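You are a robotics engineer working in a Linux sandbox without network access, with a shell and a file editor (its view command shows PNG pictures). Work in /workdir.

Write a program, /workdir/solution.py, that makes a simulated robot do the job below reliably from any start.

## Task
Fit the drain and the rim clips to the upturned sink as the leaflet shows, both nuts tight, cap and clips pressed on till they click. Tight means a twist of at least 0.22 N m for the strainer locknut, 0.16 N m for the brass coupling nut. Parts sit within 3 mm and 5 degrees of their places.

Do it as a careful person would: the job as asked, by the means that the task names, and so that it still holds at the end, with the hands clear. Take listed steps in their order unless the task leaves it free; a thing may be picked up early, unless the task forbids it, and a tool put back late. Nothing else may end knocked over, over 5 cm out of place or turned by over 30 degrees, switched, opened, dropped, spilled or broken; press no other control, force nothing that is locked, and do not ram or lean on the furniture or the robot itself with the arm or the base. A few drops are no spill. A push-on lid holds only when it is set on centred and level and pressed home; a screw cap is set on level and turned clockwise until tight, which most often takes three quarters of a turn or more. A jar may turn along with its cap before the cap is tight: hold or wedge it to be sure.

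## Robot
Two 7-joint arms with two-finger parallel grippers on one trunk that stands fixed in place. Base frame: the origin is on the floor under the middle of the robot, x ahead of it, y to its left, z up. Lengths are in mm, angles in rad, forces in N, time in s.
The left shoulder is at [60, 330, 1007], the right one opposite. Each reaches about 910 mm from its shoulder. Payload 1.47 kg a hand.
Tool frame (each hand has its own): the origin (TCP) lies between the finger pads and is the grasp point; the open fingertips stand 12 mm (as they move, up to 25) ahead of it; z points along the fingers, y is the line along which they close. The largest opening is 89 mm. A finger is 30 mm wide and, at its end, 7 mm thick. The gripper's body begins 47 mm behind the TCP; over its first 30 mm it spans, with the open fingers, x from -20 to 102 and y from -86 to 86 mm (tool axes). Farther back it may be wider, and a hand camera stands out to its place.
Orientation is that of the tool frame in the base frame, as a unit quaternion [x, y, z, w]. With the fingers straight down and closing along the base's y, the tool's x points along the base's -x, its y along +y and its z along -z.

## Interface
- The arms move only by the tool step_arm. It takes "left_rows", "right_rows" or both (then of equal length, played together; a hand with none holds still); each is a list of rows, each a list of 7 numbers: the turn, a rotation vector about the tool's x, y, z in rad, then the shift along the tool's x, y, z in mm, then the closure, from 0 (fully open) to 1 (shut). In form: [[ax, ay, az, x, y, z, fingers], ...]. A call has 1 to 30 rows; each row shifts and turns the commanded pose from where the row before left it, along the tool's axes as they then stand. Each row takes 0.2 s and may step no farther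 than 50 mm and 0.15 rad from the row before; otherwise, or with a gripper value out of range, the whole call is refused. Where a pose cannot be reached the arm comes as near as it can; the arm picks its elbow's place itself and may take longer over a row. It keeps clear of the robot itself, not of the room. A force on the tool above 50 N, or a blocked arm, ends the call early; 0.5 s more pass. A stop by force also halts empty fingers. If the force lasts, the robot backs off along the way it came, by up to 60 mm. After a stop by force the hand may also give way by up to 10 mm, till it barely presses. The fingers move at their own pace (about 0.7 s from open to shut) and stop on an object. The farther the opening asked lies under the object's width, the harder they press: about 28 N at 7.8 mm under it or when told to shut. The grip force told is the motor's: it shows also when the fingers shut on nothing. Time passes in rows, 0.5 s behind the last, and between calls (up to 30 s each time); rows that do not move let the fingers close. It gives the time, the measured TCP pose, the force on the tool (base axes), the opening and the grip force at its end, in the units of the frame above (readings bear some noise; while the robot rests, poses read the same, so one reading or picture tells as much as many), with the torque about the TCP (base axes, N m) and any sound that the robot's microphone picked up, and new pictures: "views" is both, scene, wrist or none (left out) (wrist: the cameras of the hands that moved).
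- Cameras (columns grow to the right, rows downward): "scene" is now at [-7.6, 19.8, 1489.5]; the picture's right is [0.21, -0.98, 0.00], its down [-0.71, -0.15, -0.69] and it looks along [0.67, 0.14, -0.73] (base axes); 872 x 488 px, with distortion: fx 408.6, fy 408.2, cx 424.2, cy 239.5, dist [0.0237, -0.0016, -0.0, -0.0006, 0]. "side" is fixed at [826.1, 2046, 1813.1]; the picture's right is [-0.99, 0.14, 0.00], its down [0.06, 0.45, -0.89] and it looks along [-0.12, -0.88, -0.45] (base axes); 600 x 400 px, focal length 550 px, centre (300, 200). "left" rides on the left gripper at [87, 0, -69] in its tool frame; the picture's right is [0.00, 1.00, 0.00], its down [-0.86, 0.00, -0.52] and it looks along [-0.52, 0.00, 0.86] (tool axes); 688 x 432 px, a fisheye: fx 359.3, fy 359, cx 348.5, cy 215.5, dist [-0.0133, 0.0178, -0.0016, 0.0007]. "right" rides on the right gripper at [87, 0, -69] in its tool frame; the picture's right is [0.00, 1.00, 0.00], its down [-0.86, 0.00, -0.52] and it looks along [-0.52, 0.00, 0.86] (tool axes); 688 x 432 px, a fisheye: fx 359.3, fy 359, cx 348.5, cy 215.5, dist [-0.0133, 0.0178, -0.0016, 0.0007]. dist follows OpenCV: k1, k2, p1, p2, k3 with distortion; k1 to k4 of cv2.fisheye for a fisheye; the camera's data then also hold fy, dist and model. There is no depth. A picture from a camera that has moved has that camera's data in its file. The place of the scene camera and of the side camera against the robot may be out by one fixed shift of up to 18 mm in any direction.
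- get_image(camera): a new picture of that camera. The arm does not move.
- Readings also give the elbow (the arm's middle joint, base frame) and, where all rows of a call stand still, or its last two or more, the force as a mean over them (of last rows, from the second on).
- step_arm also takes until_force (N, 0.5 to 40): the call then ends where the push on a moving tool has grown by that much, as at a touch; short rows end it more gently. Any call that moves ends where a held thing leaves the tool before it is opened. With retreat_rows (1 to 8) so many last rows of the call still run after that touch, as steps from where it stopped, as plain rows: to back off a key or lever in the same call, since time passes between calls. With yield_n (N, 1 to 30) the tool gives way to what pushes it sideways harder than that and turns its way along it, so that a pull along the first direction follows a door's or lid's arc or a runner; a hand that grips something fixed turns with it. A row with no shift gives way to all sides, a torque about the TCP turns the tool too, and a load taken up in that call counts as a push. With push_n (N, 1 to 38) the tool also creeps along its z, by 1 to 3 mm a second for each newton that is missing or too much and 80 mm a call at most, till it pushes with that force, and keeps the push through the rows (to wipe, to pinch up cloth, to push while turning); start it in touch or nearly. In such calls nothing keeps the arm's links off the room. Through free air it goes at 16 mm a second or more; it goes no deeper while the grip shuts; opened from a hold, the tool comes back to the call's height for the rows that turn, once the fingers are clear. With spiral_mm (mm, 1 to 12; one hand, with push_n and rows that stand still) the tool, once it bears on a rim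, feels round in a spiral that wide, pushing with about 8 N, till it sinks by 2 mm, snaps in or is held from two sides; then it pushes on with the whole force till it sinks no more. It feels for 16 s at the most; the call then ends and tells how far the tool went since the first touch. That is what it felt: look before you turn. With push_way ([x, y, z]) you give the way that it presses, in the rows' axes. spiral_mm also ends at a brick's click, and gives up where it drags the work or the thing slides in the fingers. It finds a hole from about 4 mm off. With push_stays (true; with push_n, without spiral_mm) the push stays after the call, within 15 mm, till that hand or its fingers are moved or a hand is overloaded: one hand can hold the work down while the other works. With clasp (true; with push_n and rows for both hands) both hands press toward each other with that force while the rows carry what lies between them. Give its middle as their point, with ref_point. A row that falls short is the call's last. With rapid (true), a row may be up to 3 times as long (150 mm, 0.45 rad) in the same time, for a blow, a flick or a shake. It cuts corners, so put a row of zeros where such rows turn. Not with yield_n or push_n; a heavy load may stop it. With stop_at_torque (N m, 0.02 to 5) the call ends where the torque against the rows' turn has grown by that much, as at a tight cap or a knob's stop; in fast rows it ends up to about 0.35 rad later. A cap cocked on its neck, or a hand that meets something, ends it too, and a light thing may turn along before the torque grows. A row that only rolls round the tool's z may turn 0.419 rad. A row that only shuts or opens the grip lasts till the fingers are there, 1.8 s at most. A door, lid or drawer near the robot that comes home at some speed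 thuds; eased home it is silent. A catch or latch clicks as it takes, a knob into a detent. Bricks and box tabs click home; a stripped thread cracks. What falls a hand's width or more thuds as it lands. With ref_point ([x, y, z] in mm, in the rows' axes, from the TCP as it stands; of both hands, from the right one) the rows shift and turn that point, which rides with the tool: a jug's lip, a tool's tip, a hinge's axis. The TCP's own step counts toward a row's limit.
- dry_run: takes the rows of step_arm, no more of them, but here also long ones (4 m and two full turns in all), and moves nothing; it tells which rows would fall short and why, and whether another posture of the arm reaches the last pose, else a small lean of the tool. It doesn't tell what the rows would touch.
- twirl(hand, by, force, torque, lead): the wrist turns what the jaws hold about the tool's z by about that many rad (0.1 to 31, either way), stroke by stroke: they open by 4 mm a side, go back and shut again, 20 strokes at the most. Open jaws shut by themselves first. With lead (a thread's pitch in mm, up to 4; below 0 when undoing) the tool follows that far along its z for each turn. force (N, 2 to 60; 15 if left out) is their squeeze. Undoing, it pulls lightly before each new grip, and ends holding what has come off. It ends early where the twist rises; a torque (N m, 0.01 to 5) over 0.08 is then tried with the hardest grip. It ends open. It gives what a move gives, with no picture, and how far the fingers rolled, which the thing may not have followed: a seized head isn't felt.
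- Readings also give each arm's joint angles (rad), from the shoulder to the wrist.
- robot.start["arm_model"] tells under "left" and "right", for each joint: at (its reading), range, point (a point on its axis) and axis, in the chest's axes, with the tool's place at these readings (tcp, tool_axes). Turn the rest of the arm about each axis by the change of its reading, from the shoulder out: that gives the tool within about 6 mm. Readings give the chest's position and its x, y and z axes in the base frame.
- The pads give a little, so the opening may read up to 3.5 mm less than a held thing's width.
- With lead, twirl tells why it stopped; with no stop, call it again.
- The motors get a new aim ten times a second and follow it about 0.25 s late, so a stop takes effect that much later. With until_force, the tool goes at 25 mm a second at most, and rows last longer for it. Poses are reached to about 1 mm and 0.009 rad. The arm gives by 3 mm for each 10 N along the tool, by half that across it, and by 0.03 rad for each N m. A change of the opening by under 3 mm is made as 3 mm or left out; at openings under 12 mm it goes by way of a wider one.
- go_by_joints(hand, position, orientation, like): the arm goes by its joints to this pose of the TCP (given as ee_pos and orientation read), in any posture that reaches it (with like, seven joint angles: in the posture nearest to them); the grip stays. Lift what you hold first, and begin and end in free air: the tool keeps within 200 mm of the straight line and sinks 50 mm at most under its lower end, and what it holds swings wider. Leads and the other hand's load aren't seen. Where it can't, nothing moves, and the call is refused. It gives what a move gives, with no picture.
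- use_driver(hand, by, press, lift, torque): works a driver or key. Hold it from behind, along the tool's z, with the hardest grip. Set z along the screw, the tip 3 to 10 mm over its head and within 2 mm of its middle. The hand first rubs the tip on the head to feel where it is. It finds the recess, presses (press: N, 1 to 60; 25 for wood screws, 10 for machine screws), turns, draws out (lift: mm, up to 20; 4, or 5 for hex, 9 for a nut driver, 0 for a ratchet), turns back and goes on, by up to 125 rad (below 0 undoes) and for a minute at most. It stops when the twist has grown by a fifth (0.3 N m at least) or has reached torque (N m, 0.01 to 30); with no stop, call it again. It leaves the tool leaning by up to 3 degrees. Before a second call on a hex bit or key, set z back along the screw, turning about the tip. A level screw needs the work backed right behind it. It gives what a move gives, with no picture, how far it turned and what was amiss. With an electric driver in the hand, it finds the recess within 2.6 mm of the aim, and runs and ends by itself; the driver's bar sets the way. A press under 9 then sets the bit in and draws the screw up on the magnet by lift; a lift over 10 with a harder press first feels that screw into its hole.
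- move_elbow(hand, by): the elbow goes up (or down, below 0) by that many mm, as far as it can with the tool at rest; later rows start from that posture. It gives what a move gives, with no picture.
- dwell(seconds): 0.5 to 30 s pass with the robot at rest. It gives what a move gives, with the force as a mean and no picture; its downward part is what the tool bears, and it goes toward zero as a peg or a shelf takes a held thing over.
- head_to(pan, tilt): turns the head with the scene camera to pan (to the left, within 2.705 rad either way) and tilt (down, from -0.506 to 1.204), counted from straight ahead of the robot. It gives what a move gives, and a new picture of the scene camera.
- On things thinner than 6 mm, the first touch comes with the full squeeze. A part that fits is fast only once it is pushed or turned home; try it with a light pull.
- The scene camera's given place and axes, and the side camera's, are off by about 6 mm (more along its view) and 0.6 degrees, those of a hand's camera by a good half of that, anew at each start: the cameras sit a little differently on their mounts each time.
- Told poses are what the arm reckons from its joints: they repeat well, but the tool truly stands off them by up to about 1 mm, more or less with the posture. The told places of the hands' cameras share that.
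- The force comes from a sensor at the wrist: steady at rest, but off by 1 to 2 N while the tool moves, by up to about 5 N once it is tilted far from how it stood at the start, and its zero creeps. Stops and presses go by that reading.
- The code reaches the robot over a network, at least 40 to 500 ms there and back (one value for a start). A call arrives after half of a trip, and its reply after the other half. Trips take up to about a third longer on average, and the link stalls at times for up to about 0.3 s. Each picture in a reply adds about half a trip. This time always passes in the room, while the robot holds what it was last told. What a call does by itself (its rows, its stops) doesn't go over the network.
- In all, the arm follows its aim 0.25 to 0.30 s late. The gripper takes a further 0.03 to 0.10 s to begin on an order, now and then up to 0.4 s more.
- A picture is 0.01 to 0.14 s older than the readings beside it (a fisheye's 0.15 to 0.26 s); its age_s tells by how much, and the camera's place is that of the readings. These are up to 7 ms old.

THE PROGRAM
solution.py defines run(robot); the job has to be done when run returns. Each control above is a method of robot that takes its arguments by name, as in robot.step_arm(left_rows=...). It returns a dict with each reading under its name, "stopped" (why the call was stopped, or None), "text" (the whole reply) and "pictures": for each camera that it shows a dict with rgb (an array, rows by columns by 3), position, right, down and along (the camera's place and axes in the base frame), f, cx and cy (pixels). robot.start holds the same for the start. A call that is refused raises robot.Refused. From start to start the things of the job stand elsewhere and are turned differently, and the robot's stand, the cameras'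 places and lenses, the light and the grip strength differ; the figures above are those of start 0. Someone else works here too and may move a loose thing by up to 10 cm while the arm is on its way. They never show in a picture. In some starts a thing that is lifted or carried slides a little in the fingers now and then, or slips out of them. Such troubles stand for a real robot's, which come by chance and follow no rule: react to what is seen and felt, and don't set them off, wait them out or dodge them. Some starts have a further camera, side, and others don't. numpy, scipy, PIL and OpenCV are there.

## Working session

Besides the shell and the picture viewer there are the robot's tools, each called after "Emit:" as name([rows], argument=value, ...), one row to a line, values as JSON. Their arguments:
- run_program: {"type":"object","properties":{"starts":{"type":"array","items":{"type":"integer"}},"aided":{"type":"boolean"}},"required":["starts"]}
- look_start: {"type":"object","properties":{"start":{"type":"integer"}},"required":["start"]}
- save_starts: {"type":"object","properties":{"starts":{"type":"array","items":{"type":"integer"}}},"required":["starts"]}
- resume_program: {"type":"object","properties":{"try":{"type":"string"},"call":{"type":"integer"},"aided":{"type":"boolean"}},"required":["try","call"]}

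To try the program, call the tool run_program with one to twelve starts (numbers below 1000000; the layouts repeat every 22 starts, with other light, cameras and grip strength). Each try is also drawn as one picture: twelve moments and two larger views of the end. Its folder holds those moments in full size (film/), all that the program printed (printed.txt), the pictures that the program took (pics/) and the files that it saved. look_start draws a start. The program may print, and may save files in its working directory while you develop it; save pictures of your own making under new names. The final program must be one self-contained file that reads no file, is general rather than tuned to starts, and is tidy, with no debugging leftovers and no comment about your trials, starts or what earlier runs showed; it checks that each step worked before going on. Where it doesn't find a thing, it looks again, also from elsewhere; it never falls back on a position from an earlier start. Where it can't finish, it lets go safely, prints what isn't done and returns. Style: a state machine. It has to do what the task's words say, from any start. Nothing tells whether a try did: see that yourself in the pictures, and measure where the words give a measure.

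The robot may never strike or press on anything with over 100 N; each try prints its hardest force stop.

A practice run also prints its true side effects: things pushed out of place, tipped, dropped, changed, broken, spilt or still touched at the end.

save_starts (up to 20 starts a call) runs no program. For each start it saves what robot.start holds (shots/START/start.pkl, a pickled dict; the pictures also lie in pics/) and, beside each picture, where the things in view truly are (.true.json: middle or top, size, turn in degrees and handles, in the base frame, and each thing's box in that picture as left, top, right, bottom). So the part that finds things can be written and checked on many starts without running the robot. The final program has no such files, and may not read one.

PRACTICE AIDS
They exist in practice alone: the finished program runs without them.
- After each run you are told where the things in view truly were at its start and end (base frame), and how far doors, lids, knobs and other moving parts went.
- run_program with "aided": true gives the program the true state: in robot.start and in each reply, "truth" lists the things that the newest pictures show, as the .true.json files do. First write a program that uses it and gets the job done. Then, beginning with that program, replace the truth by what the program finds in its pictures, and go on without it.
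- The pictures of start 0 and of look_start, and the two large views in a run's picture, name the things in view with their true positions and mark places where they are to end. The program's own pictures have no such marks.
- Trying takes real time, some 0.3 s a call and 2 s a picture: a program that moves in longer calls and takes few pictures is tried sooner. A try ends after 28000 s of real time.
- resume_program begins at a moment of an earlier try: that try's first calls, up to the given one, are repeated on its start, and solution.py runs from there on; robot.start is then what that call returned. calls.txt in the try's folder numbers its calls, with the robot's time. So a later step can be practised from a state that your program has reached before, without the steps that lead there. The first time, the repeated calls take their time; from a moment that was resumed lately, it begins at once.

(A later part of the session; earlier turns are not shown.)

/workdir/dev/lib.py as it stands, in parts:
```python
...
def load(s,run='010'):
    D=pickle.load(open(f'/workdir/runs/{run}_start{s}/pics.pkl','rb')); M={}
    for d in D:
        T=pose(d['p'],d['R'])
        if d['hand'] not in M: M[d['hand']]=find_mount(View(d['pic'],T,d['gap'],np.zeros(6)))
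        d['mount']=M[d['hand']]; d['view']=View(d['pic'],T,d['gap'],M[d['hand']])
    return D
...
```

```bash
cd /workdir; cat src/s3.py; cat dev/hooks.py; cat dev/mk.sh; cat dev/trace.py
```

```text
# ---------------------------------------------------------------- what is where

FOUND = 0.36    # the least score at which a fitted shape counts as seen
SURE = 0.55     # and where the edges of the sink could pass for it


@dataclass(eq=False)
class Part:
    kind: Kind
    at: np.ndarray
    score: float = 1.0
    tries: int = 0           # how often fetching it has failed
    perched: bool = False    # whether it sits askew on its place, not on the ground

    @property
    def middle(self):
        return apply(self.at, self.kind.middle)


def find_sink(views):
    """The sink's pose, wherever it stands on the bench, or None."""
    guesses = [view.slide(SINK, pose([x, y, BOARD_TOP], turn(yaw * DEG * Z)), 30, scale=2)
               for view, x, y, yaw in product(views, range(620, 830, 50), range(-150, 400, 50),
                                              range(-9, 10, 3))]
    guesses.sort(key=lambda guess: -guess[0])
    fits = [refine(views, SINK, at, [9, 9, 0.01, 0.01, 0.01, 2], widths=(6, 4, 3, 2))
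            for _, at in guesses[:8]]
    scores = [np.mean([view.score(SINK, at) for view in views]) for at in fits]
    return fits[np.argmax(scores)] if max(scores) > FOUND else None


class Scene:
    """The board, the sink with what has been fitted to it, and the loose parts."""

    def __init__(self, sink):
        self.board, self.sink = sink, sink
        self.fitted = []    # parts, with their poses in the sink's frame
        self.loose = []

    def assembly(self):
        return [(SINK, self.sink)] + [(p.kind.shape, self.sink @ p.at) for p in self.fitted]

    def ground(self, points):
        """The least and the greatest height of whatever may carry a part at these points."""
        local = np.clip(apply(inverse(self.board), points)[:, :2], GRID[0, 0], GRID[-1, -1])
        return GROUND[tuple(np.round(local - GRID[0, 0]).astype(int).T)].T

    def height_over_ground(self, kind, at):
        points = apply(at, kind.skin)
        most, least = (points[:, 2] - self.ground(points)).min(1)
        return np.clip(0, least, most)

    def settled(self, kind, place, axes):
        at = pose(place - axes @ kind.middle, axes)
        return shifted(at, -self.height_over_ground(kind, at) * Z)

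    def leans(self, kind, place):
        """The turns by which a part may lie off the level, where the ground has steps."""
        around = np.concatenate([circle(share * kind.reach, 0, 3)[:, :3] for share in (0.5, 1, 1.3)])
        if np.ptp(self.ground(place + around)) < 2:
            return []
        return [angle * DEG * way for angle in (14, 28) for way in circle(1, 0, 1)[:, :3]]

    def sites(self, hand=None):
        """Places to search: on one hand's side of the sink or, with none, everywhere."""
        across = np.arange(165, 560, 30)
        rows = {"left": across, "right": -across}.get(hand, np.arange(-600, 601, 30))
        return apply(self.board, [(x, y, 0) for x in range(-180, 215, 30) for y in rows])

    def spot(self, view, kind, sites, tipped=True):
        """The likeliest poses of a part near some sites, best first."""
        guesses, others = [], self.assembly()
        tint = cv2.blur(view.colour(next(iter(kind.shape.colours))), (15, 15))
        tint = cv2.dilate(tint, np.ones((41, 41), np.uint8))
        tops = sites * [1, 1, 0] + (self.ground(sites)[0] + kind.height / 2)[:, None] * Z
        for site in tops[view.sees(tops + Z * kind.height / 2, [])]:
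            if tint[tuple(view.project(site).astype(int)[::-1])] > 0.12:
                fits = [view.slide(kind.shape, self.settled(kind, site, axes), 20)
                        for axes in ways_to_lie(kind, tipped)]
                guesses += sorted(fits, key=lambda fit: -fit[0])[:2]
        guesses.sort(key=lambda guess: -guess[0])
        parts = [self.fit(view, kind, at, others) for score, at in guesses[:16] if score > 0.15]
        return distinct(parts, 18)

    def fit(self, view, kind, at, others, lean=0.3):
        """Fits a resting part to a view, letting it lean by some degrees."""
        for _ in range(2):
            ray = unit(apply(at, kind.middle) - view.eye)
            at = shifted(at, -ray * np.clip(self.height_over_ground(kind, at), -15, 15) / ray[2])
        at = view.slide(kind.shape, at, 4, others)[1]
        at = refine([view], kind.shape, at, [4, 4, 4, lean, lean, 8], others, pivot=apply(at, kind.middle),
                    rest=lambda at: self.height_over_ground(kind, at))
        return Part(kind, at, view.score(kind.shape, at, others))

    def study(self, view, part):
        """The pose of a part in a close view, however it lies, or None if it isn't there."""
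        kind, place = part.kind, part.middle
        others = self.assembly() + [(p.kind.shape, p.at) for p in self.loose if p is not part]

        def best_of(leans, freedom):
            fits = [view.slide(kind.shape, self.settled(kind, place, turn(lean) @ axes), 12, others)
                    for lean, axes in product(leans, ways_to_lie(kind))]
            fits.sort(key=lambda fit: -fit[0])
            return [self.fit(view, kind, at, others, freedom) for _, at in fits[:10]]

        def evidence(found):
            edges = len(view.outline(kind.shape, found.at, others)[0])
            return (found.score - 0.05 * (found in leaning) - 0.2) * np.sqrt(edges)
        leaning = best_of(self.leans(kind, place), 8)
        best = max(best_of([0 * Z], 0.3) + leaning, key=evidence)
        return best if best.score > FOUND else None

    def survey(self, view, kinds, sites, tipped):
        """Renews the list of loose parts, as far as a view shows them."""
        others = self.assembly()
        clips = [Part(CLIP, self.sink @ p.at) for p in self.fitted if p.kind is CLIP]
        self.loose = [p for p in self.loose if not view.sees(p.middle[None], others)[0]
                      or view.score(p.kind.shape, p.at, others) > 0.6 * FOUND]
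        for kind in kinds:
            for part in self.spot(view, kind, sites, tipped)[:4 if kind is CLIP else 1]:
                rivals = [p for p in self.loose if overlap(p, part)]
                if (part.score > FOUND and all(outdoes(part, p) for p in rivals)
                        and not any(overlap(p, part) for p in clips)):
                    part.tries = max((p.tries for p in rivals), default=0)
                    self.loose = [p for p in self.loose if p not in rivals] + [part]

    def sight(self, view, kind, home, doubt, others=()):
        """Corrects the sink's pose, known within doubt, by what a part goes onto. Tells if that is seen."""
        shape, before = landmark(kind, home[:3, 3]), self.sink
        pivot, spread = apply(before, home[:3, 3]), [doubt, doubt, 0.5, 0.01, 0.01, 0.01]
        starts, fits = [before], []
        if doubt > 1.5:
            yaws, spread[5] = ([0], 0.01) if kind.is_round else (np.arange(-2, 2.1, 0.5), 1.5)
            starts = [view.slide(shape, turned(before, yaw * DEG * Z, pivot), 2 * doubt,
                                 [*self.assembly(), *others], scale=1)[1] for yaw in yaws]
        for at in starts:
            for widths in ((3, 2), (2, 2)):
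                self.sink = at
                at = refine([view], shape, at, spread, [*self.assembly(), *others], before, pivot, widths=widths)
            fits.append((view.score(shape, at, [*self.assembly(), *others]), at))
        score, at = max(fits, key=lambda fit: fit[0])
        self.sink = shifted(at, (before[2, 3] - at[2, 3]) * Z) if score > FOUND else before
        if doubt > 1.5 and not self.fitted:
            self.board = self.sink
        return score > FOUND

    def on_place(self, view, kind, home):
        """A part that sits on its place, however far down and however askew, or None."""
        others, place = self.assembly(), self.sink @ home
        upright = [shifted(place, rise * Z) for rise in spaced(0, kind.entry - kind.home, 2)]
        askew = [shifted(turned(place, tilt * DEG * way, apply(place, kind.middle)), rise * Z)
                 for rise in spaced(0, kind.entry - kind.home + 6, 5)
                 for way in circle(1, 0, 0.8)[:, :3] for tilt in (14, 28)]
        for guesses, reach, spread in ((upright, 2.5, [1, 1, 4, 3, 3, 2]), (askew, 9, [5, 5, 4, 8, 8, 5])):
            fits = [(*view.slide(kind.shape, at, reach, others), at) for at in guesses]
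            fits.sort(key=lambda fit: -fit[0])
            poses = [refine([view], kind.shape, start, spread, others, prior, apply(prior, kind.middle))
                     for _, start, prior in fits[:5]]
            best = max((Part(kind, at, view.score(kind.shape, at, others)) for at in poses),
                       key=lambda part: part.score)
            if best.score > SURE:
                return best
        return None


def overlap(part, other):
    return any(a.kind.shape.distance(apply(inverse(a.at) @ b.at, b.kind.skin)).min() < -0.5
               or length((a.middle - b.middle)[:2]) < 15 for a, b in ((part, other), (other, part)))


def outdoes(part, rival):
    """Of two fits in one place, a ring or a tube counts for more than a clip, whose edges are few."""
    return not rival.perched and (part.kind is rival.kind or part.score + 0.2 * part.kind.is_round
                                  > rival.score + 0.2 * rival.kind.is_round)


def ways_to_lie(kind, tipped=True):
    """The orientations in which a part can rest on level ground."""
    headings = [turn(yaw * DEG * Z) for yaw in range(0, 360, 15)]
    if not kind.is_round:
        return headings[:12] + [h @ turn(90 * DEG * axis) for h in headings for axis in (X, Y)]
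    return [h @ turn(angle * DEG * X) for angle in (kind.rests if tipped else (0,))
            for h in (headings if angle == 90 else headings[:1])]


def distinct(parts, apart):
    """The best of those parts that claim the same place, best first."""
    kept = []
    for part in sorted(parts, key=lambda part: -part.score):
        if all(length((part.middle - other.middle)[:2]) > apart for other in kept):
            kept.append(part)
    return kept


def find_in_hand(view, kind, expected):
    """The pose of a held part, which may have slid or swung between the pads, or None."""
    axes, pads = view.tool[:3, :3], view.tool[:3, 3] + 10 * view.tool[:3, 2]
    sight = unit(apply(expected, kind.middle) - view.eye)

    def fit(start, spread):
        at = refine([view], kind.shape, start, spread, prior=expected, pivot=pads, axes=axes)
        return Part(kind, at, view.score(kind.shape, at))

    def likelihood(part):
        slide, swing = part.middle - apply(expected, kind.middle), turn_of(part.at @ inverse(expected))
        return part.score - 0.04 * (part is not firm) - 0.01 * length(slide) - 0.005 * length(swing) / DEG
    firm = fit(view.slide(kind.shape, expected, 2.5, normal=Z, scale=1)[1], [1, 1, 1, 0.5, 0.5, 0.5])
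    guesses = [view.slide(kind.shape, shifted(turned(expected, swing * DEG * axes[:, 1], pads), depth * sight),
                          12, normal=sight, scale=2)
               for swing, depth in product(range(-24, 25, 4), range(-9, 13, 3))]
    guesses.sort(key=lambda guess: -guess[0])
    best = max([firm] + [fit(at, [8, 1.5, 8, 1.5, 12, 1.5]) for _, at in guesses[:4]], key=likelihood)
    return best if best.score > FOUND else None


# ================= development hooks
import pickle as _pk, time as _tm, traceback as _tb
np.set_printoptions(precision=1, suppress=True, linewidth=220)
_LOOKS, _JOB, STOP_AT, TIME_CAP = [], [], -1, 1700
_NAMES = {'gasket': GASKET, 'fiber': FIBRE, 'locknut': LOCKNUT, 'washer': WASHER, 'chrome': TAILPIECE, 'brass': BRASS_NUT, 'cap': CAP, 'clip': CLIP}
def _kind(o):
    return next((v for k, v in _NAMES.items() if k in o['name']), None)
def _ang(T): return '%d/%d/%d' % tuple(np.round(tool_angles(T) / DEG))
def _err(part):
    t = [o for o in (_LOOKS[-1]['truth'] or []) if _kind(o) is part.kind] if _LOOKS else []
    if not t: return ''
    o = min(t, key=lambda o: length(o['centre'] - part.middle))
    return 'err %s tilt %s' % (part.middle - o['centre'], o.get('tilt'))
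def _say(part): return 'None' if part is None else '%s %s sl %.0f sc %.2f %s' % (part.kind.name, part.middle, slant(part.at) / DEG, part.score, _err(part))
def _wrap(owner, name, after):
    old = getattr(owner, name)
    def new(*a, **k):
        r = old(*a, **k); after(r, *a, **k); return r
    new.__name__ = name; setattr(owner, name, new)
def _looked(view, arm):
    J = _JOB[0]
    _LOOKS.append(dict(n=len(_LOOKS), hand=arm.hand, tool=view.tool, gap=view.gap, mount=arm.mount, state=J.state_name, time=arm.reply['time_s'],
        pic={**view.picture, 'rgb': cv2.imencode('.jpg', view.picture['rgb'], [cv2.IMWRITE_JPEG_QUALITY, 97])[1]}, truth=arm.reply.get('truth'),
        sink=J.scene.sink, board=J.scene.board, fitted=[(p.kind.name, p.at) for p in J.scene.fitted], loose=[(p.kind.name, p.at) for p in J.scene.loose],
        held=arm.held and arm.held.at, kind=J.step.kind.name, home=J.step.home, part=J.part and J.part.at))
    print('   look', len(_LOOKS) - 1, arm.hand[0], arm.at[:3, 3], _ang(arm.at), 'q', arm.joints[[2, 4, 5, 6]])
_wrap(Arm, 'look', _looked)
_wrap(Scene, 'study', lambda r, *a: print('   study', _say(r)))
_wrap(Scene, 'on_place', lambda r, *a: print('   on_place', _say(r)))
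_wrap(Scene, 'survey', lambda r, s, *a: print('   survey', '; '.join('%s %s %.2f' % (p.kind.name[:6], p.middle[:2], p.score) for p in s.loose)))
_wrap(Scene, 'sight', lambda r, s, *a: print('   sight', r, s.sink[:3, 3], '%.1f' % (turn_of(s.sink)[2] / DEG), [o['centre'] for o in (_LOOKS[-1]['truth'] or []) if 'bar sink' in o['name']]))
_wrap(Arm, 'feel', lambda r, a, *b: print('   feel left %.1f' % r, a.at[:3, 3], 'f', a.force, 'part' if a.held else '', apply(a.at, a.held.at[:3, 3]) - [0, 0, 752] if a.held else ''))
_wrap(Arm, 'shut', lambda r, a, w: print('   shut', w, a.gap, *(((a.at - a.aim)[:3, 3], a.joints[[2, 4, 5, 6]]) if _JOB[0].state_name == 'wind_nut' else ())))
_wrap(Arm, 'swing_to', lambda r, a, g, p: print('   swing', a.hand, a.at[:3, 3], a.joints, 'held' if a.held else '', 'off %.2f' % abs(p[0] - a.joints).max() if p else 'none'))
_wrap(Arm, 'push', lambda r, a, f, w: print('   push', f, unit(w) * 10, a.at[:3, 3], 'f', a.force, 'gap', a.gap, 'clicks', a.clicks))
_wrap(Arm, 'press', lambda r, a, f, d: print('   press', f, '%.1f' % d, r, a.at[:3, 3], 'clicks', a.clicks))
_old_fih = find_in_hand
def find_in_hand(view, kind, expected):
    r = _old_fih(view, kind, expected)
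    if r is not None:
        ch = inverse(view.tool) @ r.at @ inverse(expected) @ view.tool
        print('   in hand', _say(r), 'slid', (r.middle - apply(expected, kind.middle)) @ view.tool[:3, :3], turn_of(ch) / DEG)
    return r
_old_there = Arm.is_there
def _there(a):
    miss = (a.at - a.aim)[:3, 3]; r = _old_there(a)
    if not r: print('   not there', miss, a.joints)
    return r
Arm.is_there = _there
_old_read = Arm.read
def _read(self, reply, restart=False):
    heard = [l for l in reply['text'].splitlines() if not l.startswith(('left_', 'right_', 'chest', 'head', 'time_s', 'right j', 'left j', 'stopped', 'stops so far', 'Stops so far')) or l.startswith('heard')]
    st = reply.get('stopped')
    if heard or (st and 'as much as was asked' not in st): print('   >', reply['time_s'], str(heard or '')[:200], (st or '')[:150])
    _old_read(self, reply, restart)
Arm.read = _read
def _run(self):
    _JOB.append(self); state = self.first if hasattr(self, 'first') else self.locate
    try:
        while state:
            self.state_name = state.__name__
            print('%.0f %s' % (max(a.reply['time_s'] for a in self.arms.values()), state.__name__),
                  *((self.arm.hand, _ang(self.part.at @ self.hold.grip.tool), 'w', self.hold.grip.width, 'c %.1f' % self.hold.cost, 'stage' if self.staging is not None else '') if state == self.approach else ()))
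            try:
                state = self.watched(state())
                if len(self.steps) <= STOP_AT or max(a.reply['time_s'] for a in self.arms.values()) > TIME_CAP: break
            except (Trouble, self.robot.Refused) as trouble:
                print('!!', end=' '); state = self.after(trouble, state)
    except Exception:
        print(_tb.format_exc()[-900:])
    finally:
        _pk.dump(_LOOKS, open('looks.pkl', 'wb'))
        print('\n' + ' ' * 1500 + '\nEND', max(a.reply['time_s'] for a in self.arms.values()), 'left:', [s.kind.name for s in self.steps])
Job.run = _run
#!/bin/sh
cd /workdir; cat src/s[0-9].py "$@" > solution.py; python3 -m py_compile solution.py && wc -l solution.py

_old_pr = Job.press_ring
def press_ring(self):
    arm = self.arms['left']; floor = self.scene.sink[2, 3]
    t0 = np.array(arm.reply['left_wrist_torque']); old = arm.move
    def say():
        t = 100 * (np.array(arm.reply['left_wrist_torque']) - t0) @ arm.at[:3, :3]
        print('     R', ((arm.at - self.scene.sink)[:3, 3] @ arm.at[:3, :3])[:2], 'h %.1f' % (arm.at[2, 3] - tip_of(arm.gap) - floor), 'f', arm.force @ arm.at[:3, :3], 't', t, 'gap', arm.gap)
    arm.move = lambda *a, **k: (old(*a, **k), say())[0]
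    try: return _old_pr(self)
    finally: del arm.move
Job.press_ring = press_ring
```

```bash
cd /workdir; for s in 022_start54 022_start56 022_start60 022_start64 022_start58 022_start48 022_start65 022_start52; do echo "== $s"; awk '/flanged washer fitted/{f=1} f{print} /tailpiece fitted/{exit}' runs/$s/printed.txt | awk '/ carry/{g=1} g{print}' | cut -c1-170 | head -34; done
```

```text
== 022_start54
374 carry
   look 22 r [620.9  20.9 981. ] 35/60/0 q [ 0.3  0.1 -0.4 -0.2]
   in hand tailpiece [630.   27.3 959.4] sl 0 sc 0.58 err [-1.   0.3 -0.6] tilt 0 slid [-0.1 -0.1  0.3] [0.1 0.1 0.1]
   sight True [707.3  82.3 752. ] -0.1 [[709.0, 81.0, 824.0]]
379 align
   feel left 0.0 [699.6  75.8 969.4] f [-0.3 -0.2 -1.1] part [708.8  82.3 158.3]
   look 23 r [699.5  75.8 969.5] 35/60/0 q [ 0.2  0.1 -0.3 -0.2]
   in hand tailpiece [708.7  82.3 947.6] sl 0 sc 0.83 err [-0.3  1.3 -0.4] tilt 0 slid [-0.2 -0.1  0.3] [0.  0.  0.1]
   sight True [708.1  82.  752. ] -0.1 [[709.0, 81.0, 824.0]]
388 insert
   feel left 8.4 [698.6  75.8 963.7] f [-0.8  0.1 -0.9] part [708.2  82.6 152.3]
   press 19 5.3 [ -0.4  -0.6 -19. ] [698.3  75.9 956.9] clicks 0
396 release
400 inspect
   look 24 r [ 677.5   60.8 1002.9] 35/59/0 q [ 0.2  0.1 -0.2 -0.2]
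   on_place tailpiece [707.2  82.5 935. ] sl 1 sc 0.88 err [-0.8  0.5 -1. ] tilt 0
tailpiece fitted
== 022_start56
363 carry
   look 22 r [616.2  27.6 980.5] 30/60/0 q [ 0.2  0.4 -0.4 -0.4]
   in hand tailpiece [625.9  33.2 958.9] sl 1 sc 0.58 err [-0.1  0.2 -0.1] tilt 0 slid [ 0.1  0.  -0.4] [0.1 0.3 0.3]
   sight True [709.6  81.5 752. ] -0.1 [[710.0, 80.0, 824.0]]
368 align
   feel left 0.0 [699.   77.8 967.9] f [-0.4  0.5 -0.2] part [708.8  83.3 156.8]
   look 23 r [698.9  77.7 968.3] 30/60/0 q [ 0.   0.5 -0.3 -0.4]
   in hand tailpiece [708.8  83.2 946.5] sl 0 sc 0.88 err [-0.2  0.2 -0.5] tilt 1 slid [-0.1  0.   0.2] [-0.   0.2 -0.1]
   sight True [709.9  80.7 752. ] -0.1 [[710.0, 80.0, 824.0]]
377 insert
   feel left 8.0 [701.2  74.6 964.4] f [-0.9  0.2  0.7] part [710.8  80.2 153. ]
   press 19 6.0 [ -0.3  -1.5 -19. ] [700.2  75.  957.7] clicks 0
384 release
388 inspect
   look 24 r [ 676.7   61.8 1002.9] 30/60/0 q [ 0.   0.5 -0.3 -0.4]
   on_place tailpiece [709.9  80.6 936.1] sl 1 sc 0.84 err [-0.1  0.6  0.1] tilt 1
tailpiece fitted
== 022_start60
361 carry
   look 22 r [623.   69.6 981.2] 34/60/0 q [ 0.2 -2.4 -0.   2.3]
   in hand tailpiece [632.2  76.  959.1] sl 0 sc 0.56 err [0.2 0.  0.1] tilt 0 slid [ 0.3 -0.1 -0.2] [0.  0.2 0.1]
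   sight True [710.1 130.9 752. ] -0.6 [[709.0, 130.0, 824.0]]
366 align
   feel left 0.0 [702.8 124.6 968.7] f [ 0.2 -0.3 -0.8] part [711.9 131.3 157.1]
   look 23 r [702.9 124.1 968.9] 34/60/0 q [-0.6 -1.9 -0.4  2.2]
   in hand tailpiece [712.2 130.7 946.6] sl 0 sc 0.83 err [0.2 0.7 0.6] tilt 0 slid [-0.1 -0.   0.3] [0.  0.1 0.1]
   sight True [709.4 131.5 752. ] -0.6 [[709.0, 130.0, 824.0]]
375 insert
   feel left 9.4 [700.1 125.2 965.4] f [ 0.2 -0.4  0. ] part [709.6 131.6 153.5]
   press 19 6.5 [ -1.3   0.1 -19. ] [700.6 125.  958. ] clicks 0
382 release
386 inspect
   look 24 r [ 678.8  110.3 1002.6] 34/60/0 q [-0.6 -1.9 -0.4  2.1]
   on_place tailpiece [709.  131.  936.7] sl 1 sc 0.77 err [-1.   0.   0.7] tilt 1
tailpiece fitted
== 022_start64
404 carry
   look 23 r [622.5  68.8 980.9] 35/60/0 q [ 0.1  0.2 -0.4 -0.2]
   in hand tailpiece [631.9  75.5 959.3] sl 1 sc 0.53 err [-0.1  0.5  0.3] tilt 0 slid [-0.  -0.1 -0. ] [0.2 0.6 0.3]
   sight True [709.3 129.4 752. ] 0.2 [[710.0, 130.0, 824.0]]
409 align
   feel left 0.0 [700.1 123.5 969.5] f [-0.5  0.  -0.4] part [709.4 130.2 158.4]
   look 24 r [699.9 123.2 969.3] 35/60/0 q [ 0.   0.2 -0.2 -0.2]
   in hand tailpiece [708.8 129.6 947.4] sl 1 sc 0.88 err [-0.2 -0.4  0.4] tilt 0 slid [-0.4 -0.1 -0.3] [0.1 0.3 0.1]
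   sight True [709.8 129.4 752. ] 0.2 [[710.0, 130.0, 824.0]]
418 insert
   feel left 8.9 [701.3 123.6 964.9] f [-0.3  0.1  0.7] part [710.  129.9 153.4]
   press 19 6.4 [ -0.9  -0.3 -19. ] [701.3 123.9 957.4] clicks 0
425 release
429 inspect
   look 25 r [ 679.5  107.4 1002.7] 35/60/0 q [ 0.   0.2 -0.2 -0.2]
   on_place tailpiece [709.7 129.8 935.6] sl 1 sc 0.85 err [-1.3 -0.2  0.6] tilt 0
tailpiece fitted
== 022_start58
355 carry
   look 22 r [624.2  66.6 980.4] 37/60/0 q [ 0.3  0.2 -0.4 -0.2]
   in hand tailpiece [633.2  73.6 959.4] sl 0 sc 0.59 err [-0.8  0.6  0.4] tilt 0 slid [ 0.5 -0.2 -0.4] [-0.   0.3 -0.1]
   sight True [709.8 131.1 752. ] 2.0 [[710.0, 130.0, 824.0]]
360 align
   feel left 0.0 [701.4 124.7 968.1] f [ 0.6  0.4 -0.4] part [710.5 131.7 157.6]
   look 23 r [701.3 124.6 967.9] 37/60/0 q [ 0.1  0.2 -0.2 -0.3]
   in hand tailpiece [710.4 131.7 946.6] sl 0 sc 0.89 err [-0.6 -0.3  0.6] tilt 0 slid [-0.1 -0.   0.3] [0.1 0.  0.1]
   sight True [709.9 131.7 752. ] 2.0 [[710.0, 130.0, 824.0]]
368 insert
   feel left 9.1 [700.7 124.3 964.4] f [0.6 0.5 0.2] part [709.9 131.5 153.6]
   press 19 6.6 [ -0.9  -0.7 -28. ] [700.4 123.8 957.1] clicks 0
377 release
380 inspect
   look 24 r [ 679.6  109.2 1002.9] 37/60/0 q [ 0.1  0.2 -0.2 -0.3]
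   on_place tailpiece [709.4 130.4 936.3] sl 0 sc 0.88 err [ 0.4 -0.6  0.3] tilt 0
tailpiece fitted
== 022_start48
389 carry
   look 24 r [620.1  69.5 980.7] 35/60/0 q [-0.2 -0.2 -0.4  0.2]
   in hand tailpiece [629.3  76.1 959. ] sl 0 sc 0.60 err [-0.7  0.1 -1. ] tilt 0 slid [-0.1 -0.1  0.4] [0.1 0.1 0.2]
   sight True [707.3 130.8 752. ] 0.0 [[709.0, 131.0, 824.0]]
394 align
   feel left 0.0 [697.8 123.3 968.7] f [-1.3 -0.3 -0.4] part [707.2 130.1 157.5]
   look 25 r [697.7 123.5 968.6] 35/60/-1 q [-0.1 -0.2 -0.2  0.3]
   in hand tailpiece [707.1 130.  946.6] sl 1 sc 0.88 err [ 0.1  0.  -1.4] tilt 0 slid [-0.2 -0.   0.3] [-0.  0. -0.]
   sight True [707.7 131.5 752. ] 0.0 [[709.0, 131.0, 824.0]]
403 insert
   feel left 8.6 [697.7 124.9 964.4] f [-1.3 -0.7  0.9] part [707.6 131.4 152.9]
   press 19 5.9 [ -1.8  -2.2 -25.5] [697.1 125.6 964.5] clicks 0
   feel left 10.5 [697.2 123.6 965.2] f [-0.9  0.4  2.5] part [706.9 130.3 153.7]
   press 19 6.7 [ -2.6  -1.5 -25.9] [696.4 123.  963.2] clicks 0
   feel left 7.5 [700.4 126.5 965. ] f [-2.5 -2.2  0.5] part [709.9 132.7 153.4]
   press 19 6.4 [ -1.5  -2.5 -23.5] [700.3 126.  964.4] clicks 0
   feel left 9.5 [698.9 123.5 964.6] f [-1.1 -0.3  0.6] part [708.5 130.4 153.1]
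   press 19 6.1 [ -0.9  -3.  -25.9] [698.1 123.9 963. ] clicks 0
445 release
449 inspect
   look 26 r [ 676.4  109.8 1001.2] 35/60/0 q [-0.1 -0.2 -0.2  0.2]
   on_place tailpiece [705.2 131.6 934.7] sl 2 sc 0.58 err [-0.8  1.6 -7.3] tilt 5
tailpiece fitted
== 022_start65
346 carry
   look 22 r [623.7  68.8 980.7] 35/60/0 q [-0.4 -0.4 -0.4  0.4]
   in hand tailpiece [632.3  74.9 959.5] sl 0 sc 0.57 err [ 0.3 -0.1  0.5] tilt 0 slid [ 0.3 -0.1 -0.5] [0.1 0.3 0.1]
   sight True [710.5 128.8 752. ] 0.0 [[710.0, 130.0, 824.0]]
351 align
   feel left 0.0 [702.4 122.1 969.5] f [-0.1 -0.6 -1. ] part [710.8 128.2 158.7]
   look 23 r [702.4 121.8 969.5] 35/60/0 q [-0.1 -0.4 -0.2  0.5]
   in hand tailpiece [711.  127.9 948. ] sl 0 sc 0.84 err [-0.  -1.1  0. ] tilt 0 slid [-0.1 -0.   0.2] [0.  0.1 0. ]
   sight True [710.  129.4 752. ] 0.0 [[710.0, 130.0, 824.0]]
359 insert
   feel left 9.7 [702.1 123.1 964.4] f [ 0.  -0.1 -0.4] part [710.6 129.3 153.4]
   press 19 6.4 [ -0.7  -1.8 -28. ] [701.8 123.3 957.1] clicks 0
368 release
372 inspect
   look 24 r [ 678.9  107.5 1002.7] 35/60/0 q [-0.1 -0.4 -0.2  0.4]
   on_place tailpiece [709.9 129.3 935.6] sl 0 sc 0.82 err [-0.1 -0.7  0.6] tilt 0
tailpiece fitted
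== 022_start52
361 carry
   look 22 r [618.7  27.5 981.1] 30/60/0 q [ 0.   0.2 -0.4 -0.2]
   in hand tailpiece [627.7  32.8 958.7] sl 0 sc 0.60 err [-0.3 -0.2 -0.3] tilt 0 slid [-0.2 -0.   0.4] [0.  0.1 0. ]
   sight True [709.7  80.7 752. ] 0.1 [[710.0, 80.0, 824.0]]
366 align
   feel left 0.0 [701.2  75.7 969.2] f [ 0.4 -1.2 -1.7] part [710.2  80.8 157.2]
   look 23 r [701.   75.6 969.6] 30/60/0 q [-0.   0.2 -0.3 -0.2]
   in hand tailpiece [710.1  80.8 946.9] sl 0 sc 0.90 err [ 0.1 -0.2 -1.1] tilt 1 slid [-0.2 -0.1  0.2] [0.  0.1 0.1]
   sight True [709.4  80.3 752. ] 0.1 [[710.0, 80.0, 824.0]]
375 insert
   feel left 8.8 [700.   75.  965.7] f [ 0.7 -0.8 -0.2] part [709.5  80.5 153.6]
   press 19 6.6 [ -2.5  -0.9 -23.4] [700.5  75.1 965.3] clicks 0
   feel left 10.4 [699.1  74.4 966.4] f [ 1.1 -0.4 -1. ] part [708.2  79.7 154.2]
   press 19 7.2 [ -2.   -1.6 -23.5] [699.6  74.7 965.7] clicks 0
   feel left 13.3 [701.2  75.4 968.5] f [ 0.9 -0.7  0.3] part [710.2  80.5 156.2]
   press 19 9.2 [ -1.9  -2.2 -23.2] [700.6  75.3 967.6] clicks 0
   feel left 10.4 [700.8  74.4 967.6] f [ 0.7 -0.6 -0.1] part [710.   79.4 155.4]
   press 19 8.4 [ -1.9  -1.9 -24.3] [700.3  74.1 967. ] clicks 0
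   feel left 9.9 [699.8  75.4 967.2] f [ 0.6 -0.8  0. ] part [708.8  80.7 155. ]
   press 19 8.0 [ -1.4  -1.7 -22.6] [699.9  75.9 967. ] clicks 0
   feel left 10.7 [701.8  74.2 967.1] f [ 0.5 -0.6 -0.1] part [711.   79.7 154.9]
   press 19 7.9 [ -1.8  -1.1 -24.6] [701.   74.1 966.8] clicks 0
   feel left 9.9 [700.7  76.7 966.7] f [ 0.8 -0.7  0. ] part [709.7  82.  154.5]
   press 19 7.5 [ -2.2  -1.2 -22.7] [701.   76.6 967. ] clicks 0
   feel left 10.5 [698.9  74.1 966.9] f [ 0.6 -0.5  0. ] part [708.   79.5 154.7]
   press 19 7.7 [ -2.1  -1.1 -23.1] [698.6  73.9 966.4] clicks 0
   feel left 10.1 [702.5  75.2 967. ] f [ 0.5 -0.4  0.1] part [711.9  80.6 154.8]
   press 19 7.8 [ -2.2  -1.6 -24.6] [702.7  75.3 966.6] clicks 0
   feel left 9.8 [700.   73.3 966.9] f [ 0.7 -0.5  0.2] part [709.1  78.3 154.7]
   press 19 7.7 [ -1.9  -1.5 -23. ] [699.3  74.5 966.5] clicks 0
   feel left 10.0 [698.4  74.5 966.5] f [ 0.3 -0.6  0.1] part [708.   80.2 154.4]
   press 19 7.4 [ -2.   -1.6 -24.6] [698.8  74.7 966.3] clicks 0
   feel left 10.3 [702.5  75.1 966.6] f [ 0.7 -0.8  0.4] part [711.6  80.4 154.4]
   press 19 7.4 [ -1.7  -0.5 -23.1] [702.6  74.7 966.3] clicks 0
```

```bash
cd /workdir; for s in 022_start47 022_start59 022_start61 022_start63; do echo "== $s"; grep -B7 'flanged washer fitted' runs/$s/printed.txt | cut -c1-150 | grep -v look;  awk '/flanged washer fitted/{f=1} f{print} /tailpiece fitted/{exit}' runs/$s/printed.txt | awk '/ align/{g=1} g{print}' | cut -c1-150 | head -30; done; for s in 48 52 54 56 58 60 64 65; do echo == $s;  grep -B8 'flanged washer fitted' runs/022_start$s/printed.txt | cut -c1-150 | grep -E 'feel|on_place'; done
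```

```text
== 022_start47
   feel left 4.2 [705.5  83.  926.5] f [0.4 0.  0.3] part [708.   82.2 144.6]
   feel left 4.6 [707.8  81.8 926.5] f [ 0.  -0.4  0.4] part [710.3  81.  144.6]
   feel left 0.0 [705.6  81.6 923.8] f [0.6 0.1 2.6] part [708.1  80.8 141.9]
350 release
355 inspect
   on_place flanged washer [708.4  80.4 899.9] sl 1 sc 0.84 err [-0.6  0.4 -0.1] tilt 0
flanged washer fitted
397 align
   feel left 0.0 [697.4  75.  969.1] f [-0.4 -0.3 -0.3] part [706.9  80.5 157.9]
   look 23 r [697.5  75.  968.8] 30/60/0 q [ 0.   0.4 -0.3 -0.4]
   in hand tailpiece [706.9  80.4 947. ] sl 1 sc 0.88 err [-0.1  0.4 -1. ] tilt 0 slid [-0.1  0.   0.2] [0.  0.1 0. ]
   sight True [705.7  79.2 752. ] -0.0 [[709.0, 81.0, 824.0]]
406 insert
   feel left 9.4 [696.9  74.2 965. ] f [ 0.3 -0.1  0.4] part [706.4  79.6 153.6]
   press 19 6.6 [ -1.8  -1.5 -22.5] [696.3  73.9 964.3] clicks 0
   feel left 8.8 [696.4  74.  964.3] f [0.1 0.  0.6] part [705.8  79.3 152.9]
   press 19 5.9 [ -1.4  -1.  -22.5] [696.   73.8 964.1] clicks 0
   feel left 11.5 [698.4  74.1 967. ] f [-0.1 -0.5  1.1] part [708.2  79.7 155.7]
   press 19 8.7 [ -1.8  -1.8 -24.2] [698.2  74.7 966.5] clicks 0
   feel left 10.3 [696.7  72.8 966.7] f [-0.2 -0.3  0.7] part [706.   77.9 155.3]
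   press 19 8.3 [ -2.4  -1.1 -24.3] [696.9  72.9 966.5] clicks 0
   feel left 11.0 [695.7  74.1 966. ] f [ 0.2 -0.3  0.3] part [705.2  79.5 154.6]
   press 19 7.6 [ -2.   -1.4 -22.2] [694.5  73.1 964.7] clicks 0
   feel left 10.7 [697.3  73.7 965.6] f [-0.3 -0.3  0.6] part [706.7  79.1 154.2]
   press 19 7.2 [ -2.   -0.3 -23.2] [697.6  73.4 964.9] clicks 0
   feel left 9.1 [696.1  75.1 964.8] f [ 0.  -0.8  0.1] part [705.5  80.8 153.4]
   press 19 6.4 [ -2.   -0.6 -23.5] [696.3  75.3 964.5] clicks 0
   feel left 9.1 [694.6  72.1 964.7] f [ 0.2 -0.4  0.8] part [704.   77.5 153.3]
   press 19 6.3 [ -1.7  -0.6 -23.2] [694.7  72.3 963.5] clicks 0
   feel left 8.2 [697.9  75.2 963.8] f [ 0.5 -0.4  0.5] part [707.1  80.8 152.4]
   press 19 5.4 [ -1.8  -0.1 -23.2] [697.6  74.6 963.2] clicks 0
   feel left 7.5 [696.4  72.9 963.6] f [ 0.  -0.4  0.6] part [705.7  78.1 152.2]
   press 19 5.2 [ -2.5  -1.6 -24.8] [696.   73.2 961.5] clicks 0
521 release
525 inspect
   look 24 r [ 673.    60.8 1002. ] 30/60/0 q [-0.   0.4 -0.3 -0.3]
   on_place tailpiece [698.6  79.5 940.6] sl 13 sc 0.73 err [-4.4  2.5 -1.4] tilt 17
== 022_start59
   feel left 5.2 [705.5 131.3 926.8] f [-0.4 -0.2  0.4] part [709.  130.5 144.8]
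   feel left 5.4 [706.7 128.1 926.9] f [-0.4 -0.5  0.5] part [710.2 127.3 144.9]
   feel left 2.1 [706.2 130.8 924. ] f [-0.1 -0.2  0.5] part [709.7 130.  142. ]
359 release
363 inspect
   on_place flanged washer [709.9 129.9 900.5] sl 1 sc 0.83 err [-0.1 -0.1  0.5] tilt 0
flanged washer fitted
401 align
   feel left 0.0 [699.7 125.8 968.9] f [ 0.2 -0.8 -0.6] part [709.2 132.2 158.6]
   look 24 r [699.9 125.5 968.6] 35/60/0 q [ 0.1  0.6 -0.2 -0.6]
   in hand tailpiece [709.5 132.  947.4] sl 0 sc 0.86 err [-0.5 -1.   0.4] tilt 0 slid [-0.2 -0.   0.3] [ 0.  -0.1  0.1]
   sight True [710.9 131.6 752. ] -0.1 [[710.0, 130.0, 824.0]]
409 insert
   feel left 10.3 [700.4 124.9 964.7] f [-0.2  0.   0. ] part [710.  131.4 154. ]
   press 19 7.0 [ -2.1  -2.2 -24.4] [700.5 125.5 964.3] clicks 0
   feel left 9.3 [700.6 124.9 964.2] f [ 0.4 -0.3  0.8] part [710.3 131.4 153.5]
   press 19 6.5 [ -1.7  -0.2 -22.9] [700.5 124.6 964. ] clicks 0
   feel left 9.3 [702.1 125.  964.1] f [ 0.3 -0.2  0.1] part [711.8 131.8 153.5]
   press 19 6.5 [ -1.8  -1.  -24.6] [701.9 125.3 963.9] clicks 0
   feel left 13.0 [701.1 123.9 966.7] f [ 0.3 -0.3  1.2] part [710.8 130.2 156. ]
   press 19 9.0 [ -1.9  -1.7 -25.5] [700.7 124.9 965.7] clicks 0
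   feel left 10.9 [700.9 125.8 965.9] f [0.5 0.2 0. ] part [710.4 132.4 155.2]
   press 19 8.2 [ -1.   -2.  -25.6] [701.5 126.4 964.4] clicks 0
   feel left 10.6 [702.6 125.4 965.2] f [ 0.3 -0.3  0.4] part [712.4 131.8 154.5]
   press 19 7.5 [ -2.4  -0.1 -25.5] [702.6 125.3 964.5] clicks 0
   feel left 9.6 [702.1 125.8 964.5] f [ 0.5 -0.1  1.2] part [711.9 132.5 153.9]
   press 19 6.9 [ -0.3  -2.  -25.5] [701.4 125.7 964.5] clicks 0
   feel left 10.2 [700.3 124.  965.2] f [ 0.4 -0.3  0.2] part [710.  130.7 154.6]
   press 19 7.6 [ -1.7   0.1 -25.2] [699.4 124.3 964.4] clicks 0
   feel left 9.5 [702.9 126.5 964.1] f [ 0.9 -0.9 -0.2] part [712.5 133.  153.4]
   press 19 6.4 [ -2.7  -0.9 -25.5] [703.8 126.8 963.1] clicks 0
   feel left 9.6 [700.8 124.  964.3] f [-0.1  0.   0.6] part [710.4 130.8 153.7]
   press 19 6.7 [ -2.    0.5 -27.7] [701.2 123.6 958.2] clicks 0
509 release
513 inspect
   look 25 r [ 680.6  109.8 1002.6] 35/60/0 q [ 0.1  0.5 -0.2 -0.5]
   on_place tailpiece [711.3 130.6 938.9] sl 6 sc 0.64 err [0.3 0.6 0.9] tilt 10
== 022_start61
   sight True [709.8  81.3 752. ] 0.0 [[710.0, 80.0, 824.0]]
323 insert
   feel left 0.0 [707.3  82.  923.4] f [0.2 0.  1.2] part [710.2  81.  141.7]
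325 release
329 inspect
   on_place flanged washer [709.1  80.8 899.7] sl 1 sc 0.82 err [ 0.1  0.8 -0.3] tilt 0
flanged washer fitted
373 align
   feel left 0.0 [698.7  75.  968.3] f [-0.6  0.1 -0.7] part [708.8  80.6 157.9]
   look 23 r [698.4  74.9 968. ] 30/60/0 q [-0.2 -0.1 -0.3  0.2]
   in hand tailpiece [708.3  80.5 947. ] sl 0 sc 0.90 err [-0.7 -0.5  0. ] tilt 0 slid [-0.  -0.   0.1] [ 0. -0.  0.]
   sight True [709.6  79.7 752. ] 0.0 [[710.0, 80.0, 824.0]]
382 insert
   feel left 9.7 [700.1  74.4 964.7] f [-0.6  0.3  0.2] part [710.3  80.3 154.3]
   press 19 7.3 [ -1.4  -0.7 -23.5] [699.9  74.6 962.3] clicks 0
   feel left 8.9 [698.8  73.9 963.3] f [-0.8  0.3 -0.8] part [708.7  79.5 152.8]
   press 19 5.8 [ -0.9  -2.  -29.7] [698.   72.8 959. ] clicks 0
402 release
406 inspect
   look 24 r [ 676.    60.8 1003.5] 30/60/0 q [-0.2 -0.1 -0.2  0.2]
   on_place tailpiece [709.4  80.  938.4] sl 5 sc 0.71 err [0.4 0.  0.4] tilt 8
408 press_home
   feel left 8.6 [ 709.    80.4 1003.8] f [-0.7  0.   1.1]  
   press 26 1.7 [ -0.5  -2.  -32.5] [ 708.1   80.2 1003.1] clicks 0
   push 38 [ -0.1  -0.6 -10. ] [711.   81.  988.6] f [ 3.   3.3 22.7] gap 25.9 clicks 0
   not there [ -3.3  -2.5 -27.2] [ 0.5  0.6  0.   1.4 -0.1  0.5  0.1]
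430 inspect
   > 431.9 ['heard: thud'] 
   > 432.9 ['heard: thud'] 
   look 25 r [ 678.2   60.4 1001.6] 30/60/0 q [-0.2 -0.2 -0.2  0.2]
   on_place None
   look 26 r [642.7  40.  990.4] 30/60/0 q [-0.3 -0.1 -0.3  0.2]
   on_place None
436 search
   look 27 r [ 649.7 -269.   996.9] 0/15/0 q [-0.4  0.1  0.9  0.1]
   survey rim cl [743.2 379.3] 0.73; coupli [ 589.6 -226.1] 0.54; cap [ 781.4 -210.1] 0.75; rim cl [ 709.7 -185.6] 0.78; rim cl [ 744.2 -306.8] 0.73; 
   survey rim cl [743.2 379.3] 0.73; coupli [ 589.6 -226.1] 0.54; cap [ 781.4 -210.1] 0.75; rim cl [ 709.7 -185.6] 0.78; rim cl [ 744.2 -306.8] 0.73; 
== 022_start63
   sight True [709.5  80.  752. ] -0.1 [[710.0, 80.0, 824.0]]
290 insert
   feel left 0.0 [706.7  80.2 923.6] f [-0.8  0.5  2. ] part [709.2  79.3 141.2]
292 release
295 inspect
   on_place flanged washer [708.9  79.4 898.8] sl 0 sc 0.80 err [-0.1 -0.6 -1.2] tilt 0
flanged washer fitted
339 align
   feel left 0.0 [698.4  75.6 968.1] f [-0.1 -0.6 -0.4] part [707.6  80.6 157. ]
   look 23 r [698.2  75.7 967.9] 30/59/0 q [-0.1  0.2 -0.3 -0.1]
   in hand tailpiece [707.8  80.9 946. ] sl 0 sc 0.89 err [ 0.8 -0.1 -0. ] tilt 1 slid [-0.1  0.1  0.4] [-0.   0.2 -0.1]
   sight True [706.8  79.8 752. ] -0.1 [[710.0, 80.0, 824.0]]
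347 insert
   feel left 8.4 [697.1  75.6 965.2] f [-0.3 -0.4  0.4] part [706.9  80.8 153.8]
   press 19 6.8 [ -1.4  -1.  -22.9] [697.3  75.5 965. ] clicks 0
   feel left 9.7 [697.5  73.5 965.1] f [ 0.1 -0.3  0.3] part [706.9  78.9 153.7]
   press 19 6.7 [ -1.7  -1.8 -22.6] [697.2  73.8 964.9] clicks 0
   feel left 8.2 [698.7  74.6 964.5] f [-0.2 -0.5  0.6] part [708.5  80.4 153.2]
   press 19 6.2 [ -2.3  -1.7 -24.8] [698.4  75.  964.3] clicks 0
   feel left 11.4 [697.6  72.4 966.9] f [ 0.2 -0.1  0.2] part [707.1  77.6 155.5]
   press 19 8.5 [ -2.5  -2.3 -27.5] [696.9  72.2 963.1] clicks 0
   feel left 10.6 [695.1  76.4 966.1] f [ 0.2 -0.3  1.1] part [704.9  81.9 154.8]
   press 19 7.8 [ -2.5  -0.9 -25.5] [695.7  75.8 963.9] clicks 0
   feel left 9.8 [698.6  74.  964.9] f [ 0.2 -0.4  0.7] part [708.2  79.5 153.5]
   press 19 6.5 [ -2.4  -2.  -26.1] [698.1  74.  961.7] clicks 0
401 release
405 inspect
   look 24 r [ 674.9   61.  1001.5] 30/60/0 q [-0.1  0.2 -0.3 -0.1]
   on_place tailpiece [705.5  80.4 940.9] sl 13 sc 0.76 err [-0.5  2.4 -0.1] tilt 12
!! tailpiece, inspect: it sits askew
407 recover
410 plan
410 approach right 45/73/0 w 38 c 0.0 stage
   look 25 r [672.9  49.1 999. ] 45/73/0 q [ 0.5 -0.5 -0.6  0. ]
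   on_place tailpiece [706.1  78.6 935.7] sl 2 sc 0.57 err [ 0.1  0.6 -5.3] tilt 12
415 grasp
   feel left 0.0 [697.6  70.4 956.6] f [-0.1 -0.3  0. ]  
== 48
   feel left 3.6 [706.1 130.6 926.8] f [0.1 0.2 0.5] part [708.7 129.9 144.1]
   feel left 1.0 [704.5 131.7 923.8] f [0.2 0.3 1. ] part [707.1 131.  141.1]
   on_place flanged washer [707.1 130.9 899.7] sl 1 sc 0.90 err [-0.9 -0.1 -0.3] tilt 0
== 52
   feel left 0.0 [707.1  81.5 924.4] f [ 0.1 -0.4  2.2] part [709.4  80.7 141.3]
   on_place flanged washer [709.2  80.8 899.4] sl 1 sc 0.86 err [-0.8  0.8 -0.6] tilt 0
== 54
   feel left 0.0 [705.   82.5 923.5] f [0.1 0.  1.4] part [707.7  81.8 141.4]
   on_place flanged washer [707.5  82.1 900.1] sl 0 sc 0.83 err [-0.5  0.1  0.1] tilt 0
== 56
   feel left 1.8 [708.4  80.6 926.2] f [-0.7 -0.6  0.5] part [710.4  79.8 143.4]
   feel left 3.1 [706.7  80.9 925.8] f [-1.  -0.2  0. ] part [708.7  80.1 143. ]
   on_place flanged washer [709.2  80.6 898.9] sl 1 sc 0.81 err [ 0.2  0.6 -1.1] tilt 0
== 58
   feel left 0.0 [708.  131.3 924.4] f [ 0.9 -0.4  2.1] part [709.5 130.7 141.1]
   on_place flanged washer [709.7 130.9 898.5] sl 0 sc 0.87 err [-0.3  0.9 -1.5] tilt 0
== 60
   feel left 4.9 [707.9 131.1 928. ] f [ 0.3 -0.8  0.8] part [709.4 130.7 144.4]
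   feel left 0.0 [707.3 130.6 925. ] f [ 0.3 -0.9  1.9] part [708.9 130.2 141.4]
   on_place flanged washer [709.3 130.5 899.5] sl 1 sc 0.83 err [ 0.3  0.5 -0.5] tilt 0
== 64
   feel left 0.0 [706.4 131.  923.7] f [-0.8 -0.3  3. ] part [709.5 130.2 141.8]
   on_place flanged washer [709.  129.6 898.9] sl 0 sc 0.83 err [ 0.   0.6 -1.1] tilt 0
== 65
   feel left 0.0 [707.1 130.2 923.8] f [0.  0.1 2.8] part [709.8 129.6 141.6]
   on_place flanged washer [709.5 129.4 899.8] sl 1 sc 0.87 err [-0.5  0.4 -0.2] tilt 0
```

```bash
cd /workdir; cat dev/lib.py; python3 - <<'E'
import json,glob
f=sorted(glob.glob('shots/0/*true.json')+glob.glob('shots/0/pics/*true.json'))
print(f)
for o in json.load(open(f[0]))[:30] if isinstance(json.load(open(f[0])),list) else json.load(open(f[0])).items(): print(str(o)[:260])
E
```

```text
import pickle,glob,time,sys
for n in sorted(glob.glob('/workdir/src/s[0-9].py')): exec(compile(open(n).read(),n,'exec'))
from PIL import Image
np.set_printoptions(precision=2, suppress=True, linewidth=200)
_m={}
def load(s,run='010'):
    D=pickle.load(open(f'/workdir/runs/{run}_start{s}/pics.pkl','rb')); M={}
    for d in D:
        T=pose(d['p'],d['R'])
        if d['hand'] not in M: M[d['hand']]=find_mount(View(d['pic'],T,d['gap'],np.zeros(6)))
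        d['mount']=M[d['hand']]; d['view']=View(d['pic'],T,d['gap'],M[d['hand']])
    return D
NAMES={'gasket':GASKET,'fiber':FIBRE,'locknut':LOCKNUT,'washer':WASHER,'chrome':TAILPIECE,'brass':BRASS_NUT,'cap':CAP,'clip':CLIP}
def kind_of(o):
    for k,v in NAMES.items():
        if k in o['name']: return v
def draw(view,items,at=None,half=60,k=3,others=(),text=''):
    c=view.project(np.asarray(at,float)); x0,y0=int(c[0]-half),int(c[1]-half)
    M=np.array([[k,0,-k*x0+(k-1)/2],[0,k,-k*y0+(k-1)/2]],float); n=int(2*half*k)
    im=cv2.warpAffine(view.picture['rgb'],M,(n,n),flags=cv2.INTER_CUBIC); im=(255*(im/255.)**0.8).astype(np.uint8)
    for (sh,T),col in zip(items,[(0,255,0),(255,0,255),(0,255,255),(255,255,0)]*9):
        P,_=view.outline(sh,T,list(others)+[i for i in items if i[1] is not T])
        for u in (view.project(P)-[x0,y0])*k+(k-1)/2: cv2.circle(im,tuple(np.round(u*16).astype(int)),14,col,-1,cv2.LINE_AA,4)
    im=im[::-1,::-1].copy(); cv2.putText(im,text,(3,12),0,0.42,(255,255,0),1); return im
def tile(ims,cols,out='/tmp/a.png'):
    h=max(i.shape[0] for i in ims); w=max(i.shape[1] for i in ims)
    W=np.zeros((h*((len(ims)+cols-1)//cols),w*cols,3),np.uint8)
    for k,i in enumerate(ims): W[(k//cols)*h:(k//cols)*h+i.shape[0],(k%cols)*w:(k%cols)*w+i.shape[1]]=i
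    Image.fromarray(W).save(out)
STARTS=(0,1,2,3,4,5,7,8,13,15,18,21)
def cy_of(D):
    return [o for o in D[0]['rep']['truth'] if 'bar sink' in o['name']][0]['centre'][1]
class FakeRobot:
    start=pickle.load(open('/workdir/shots/0/start.pkl','rb'))
def truth_things(s):
    import json
    T={}
    for f in glob.glob(f'/workdir/shots/{s}/pics/*.true.json'):
        j=json.load(open(f)); j=j['things'] if isinstance(j,dict) else j
        for o in j: T[o['name'],tuple(o['centre'])]=o
    return list(T.values())
def truth_scene(s):
    T=truth_things(s)
    cy=([o['centre'][1] for o in T if 'board' in o['name'] or 'bar sink' in o['name']]+[o['centre'][1]-215 for o in T if kind_of(o) in(GASKET,LOCKNUT)]+[o['centre'][1]-307 for o in T if kind_of(o) in(FIBRE,WASHER)])[0]
    S=Scene(pose([710,cy,752]))
    for k,c in((GASKET,(590,215)),(FIBRE,(590,307)),(LOCKNUT,(685,215)),(WASHER,(685,307)),(CAP,(590,-215)),(BRASS_NUT,(590,-307)),(TAILPIECE,(685,-215))):
        if not any(kind_of(o) is k for o in T): S.loose.append(Part(k,S.settled(k,np.array([c[0],c[1]+cy,760.]),np.eye(3))))
    for o in T:
        k=kind_of(o)
        if not k: continue
        c=np.array(o['centre'],float); ax=np.eye(3)
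        if k is CLIP:
            ax=turn(Z*o['yaw']*DEG)@turn(Y*np.pi/2)@turn(Z*np.pi/2) if o['tilt']>45 else np.eye(3)
            if o['tilt']>45 and c[2]<757: ax=turn(old_slope(S,k,c))@ax
        S.loose.append(Part(k,S.settled(k,c,ax)))
    return S
def looks(run):
    L=pickle.load(open(f'/workdir/runs/{run}/looks.pkl','rb'))
    for d in L:
        d['pic']['rgb']=cv2.imdecode(d['pic']['rgb'],1)
        d['view']=View(d['pic'],d['tool'],d['gap'],d['mount'])
        if abs(d['home'][1,3])==134: d['home']=shifted(d['home'],Y*np.sign(d['home'][1,3]))
    return L
KINDS={k.name:k for k in DRAIN_PARTS+[CLIP]}
def scene_of(d):
    S=Scene(d['board']); S.sink=d['sink']; S.fitted=[Part(KINDS[n],a) for n,a in d['fitted']]; S.loose=[Part(KINDS[n],a) for n,a in d['loose']]; return S
def old_slope(self, kind, place):
    around = circle(kind.radius, 0, 3)[:, :3]
    rise = self.ground(place + around)[1] @ around * 2 / (around ** 2).sum()
    return unit(np.cross(rise, Z)) * np.arctan(min(0.85 * length(rise), 0.6))
['shots/0/pics/000_left.true.json', 'shots/0/pics/000_right.true.json', 'shots/0/pics/000_scene.true.json', 'shots/0/pics/000_side.true.json']
('time_s', 0.0)
('things', [{'name': 'rubber drain gasket', 'centre': [590.0, 345.0, 762.0], 'size': [60.0, 60.0, 4.0], 'yaw': -90.0, 'tilt': 0, 'foot_top_z': [760.0, 764.0], 'box': [304, 238, 348, 273]}, {'name': 'fiber friction ring', 'centre': [590.0, 437.0, 761.0], 'size'
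```

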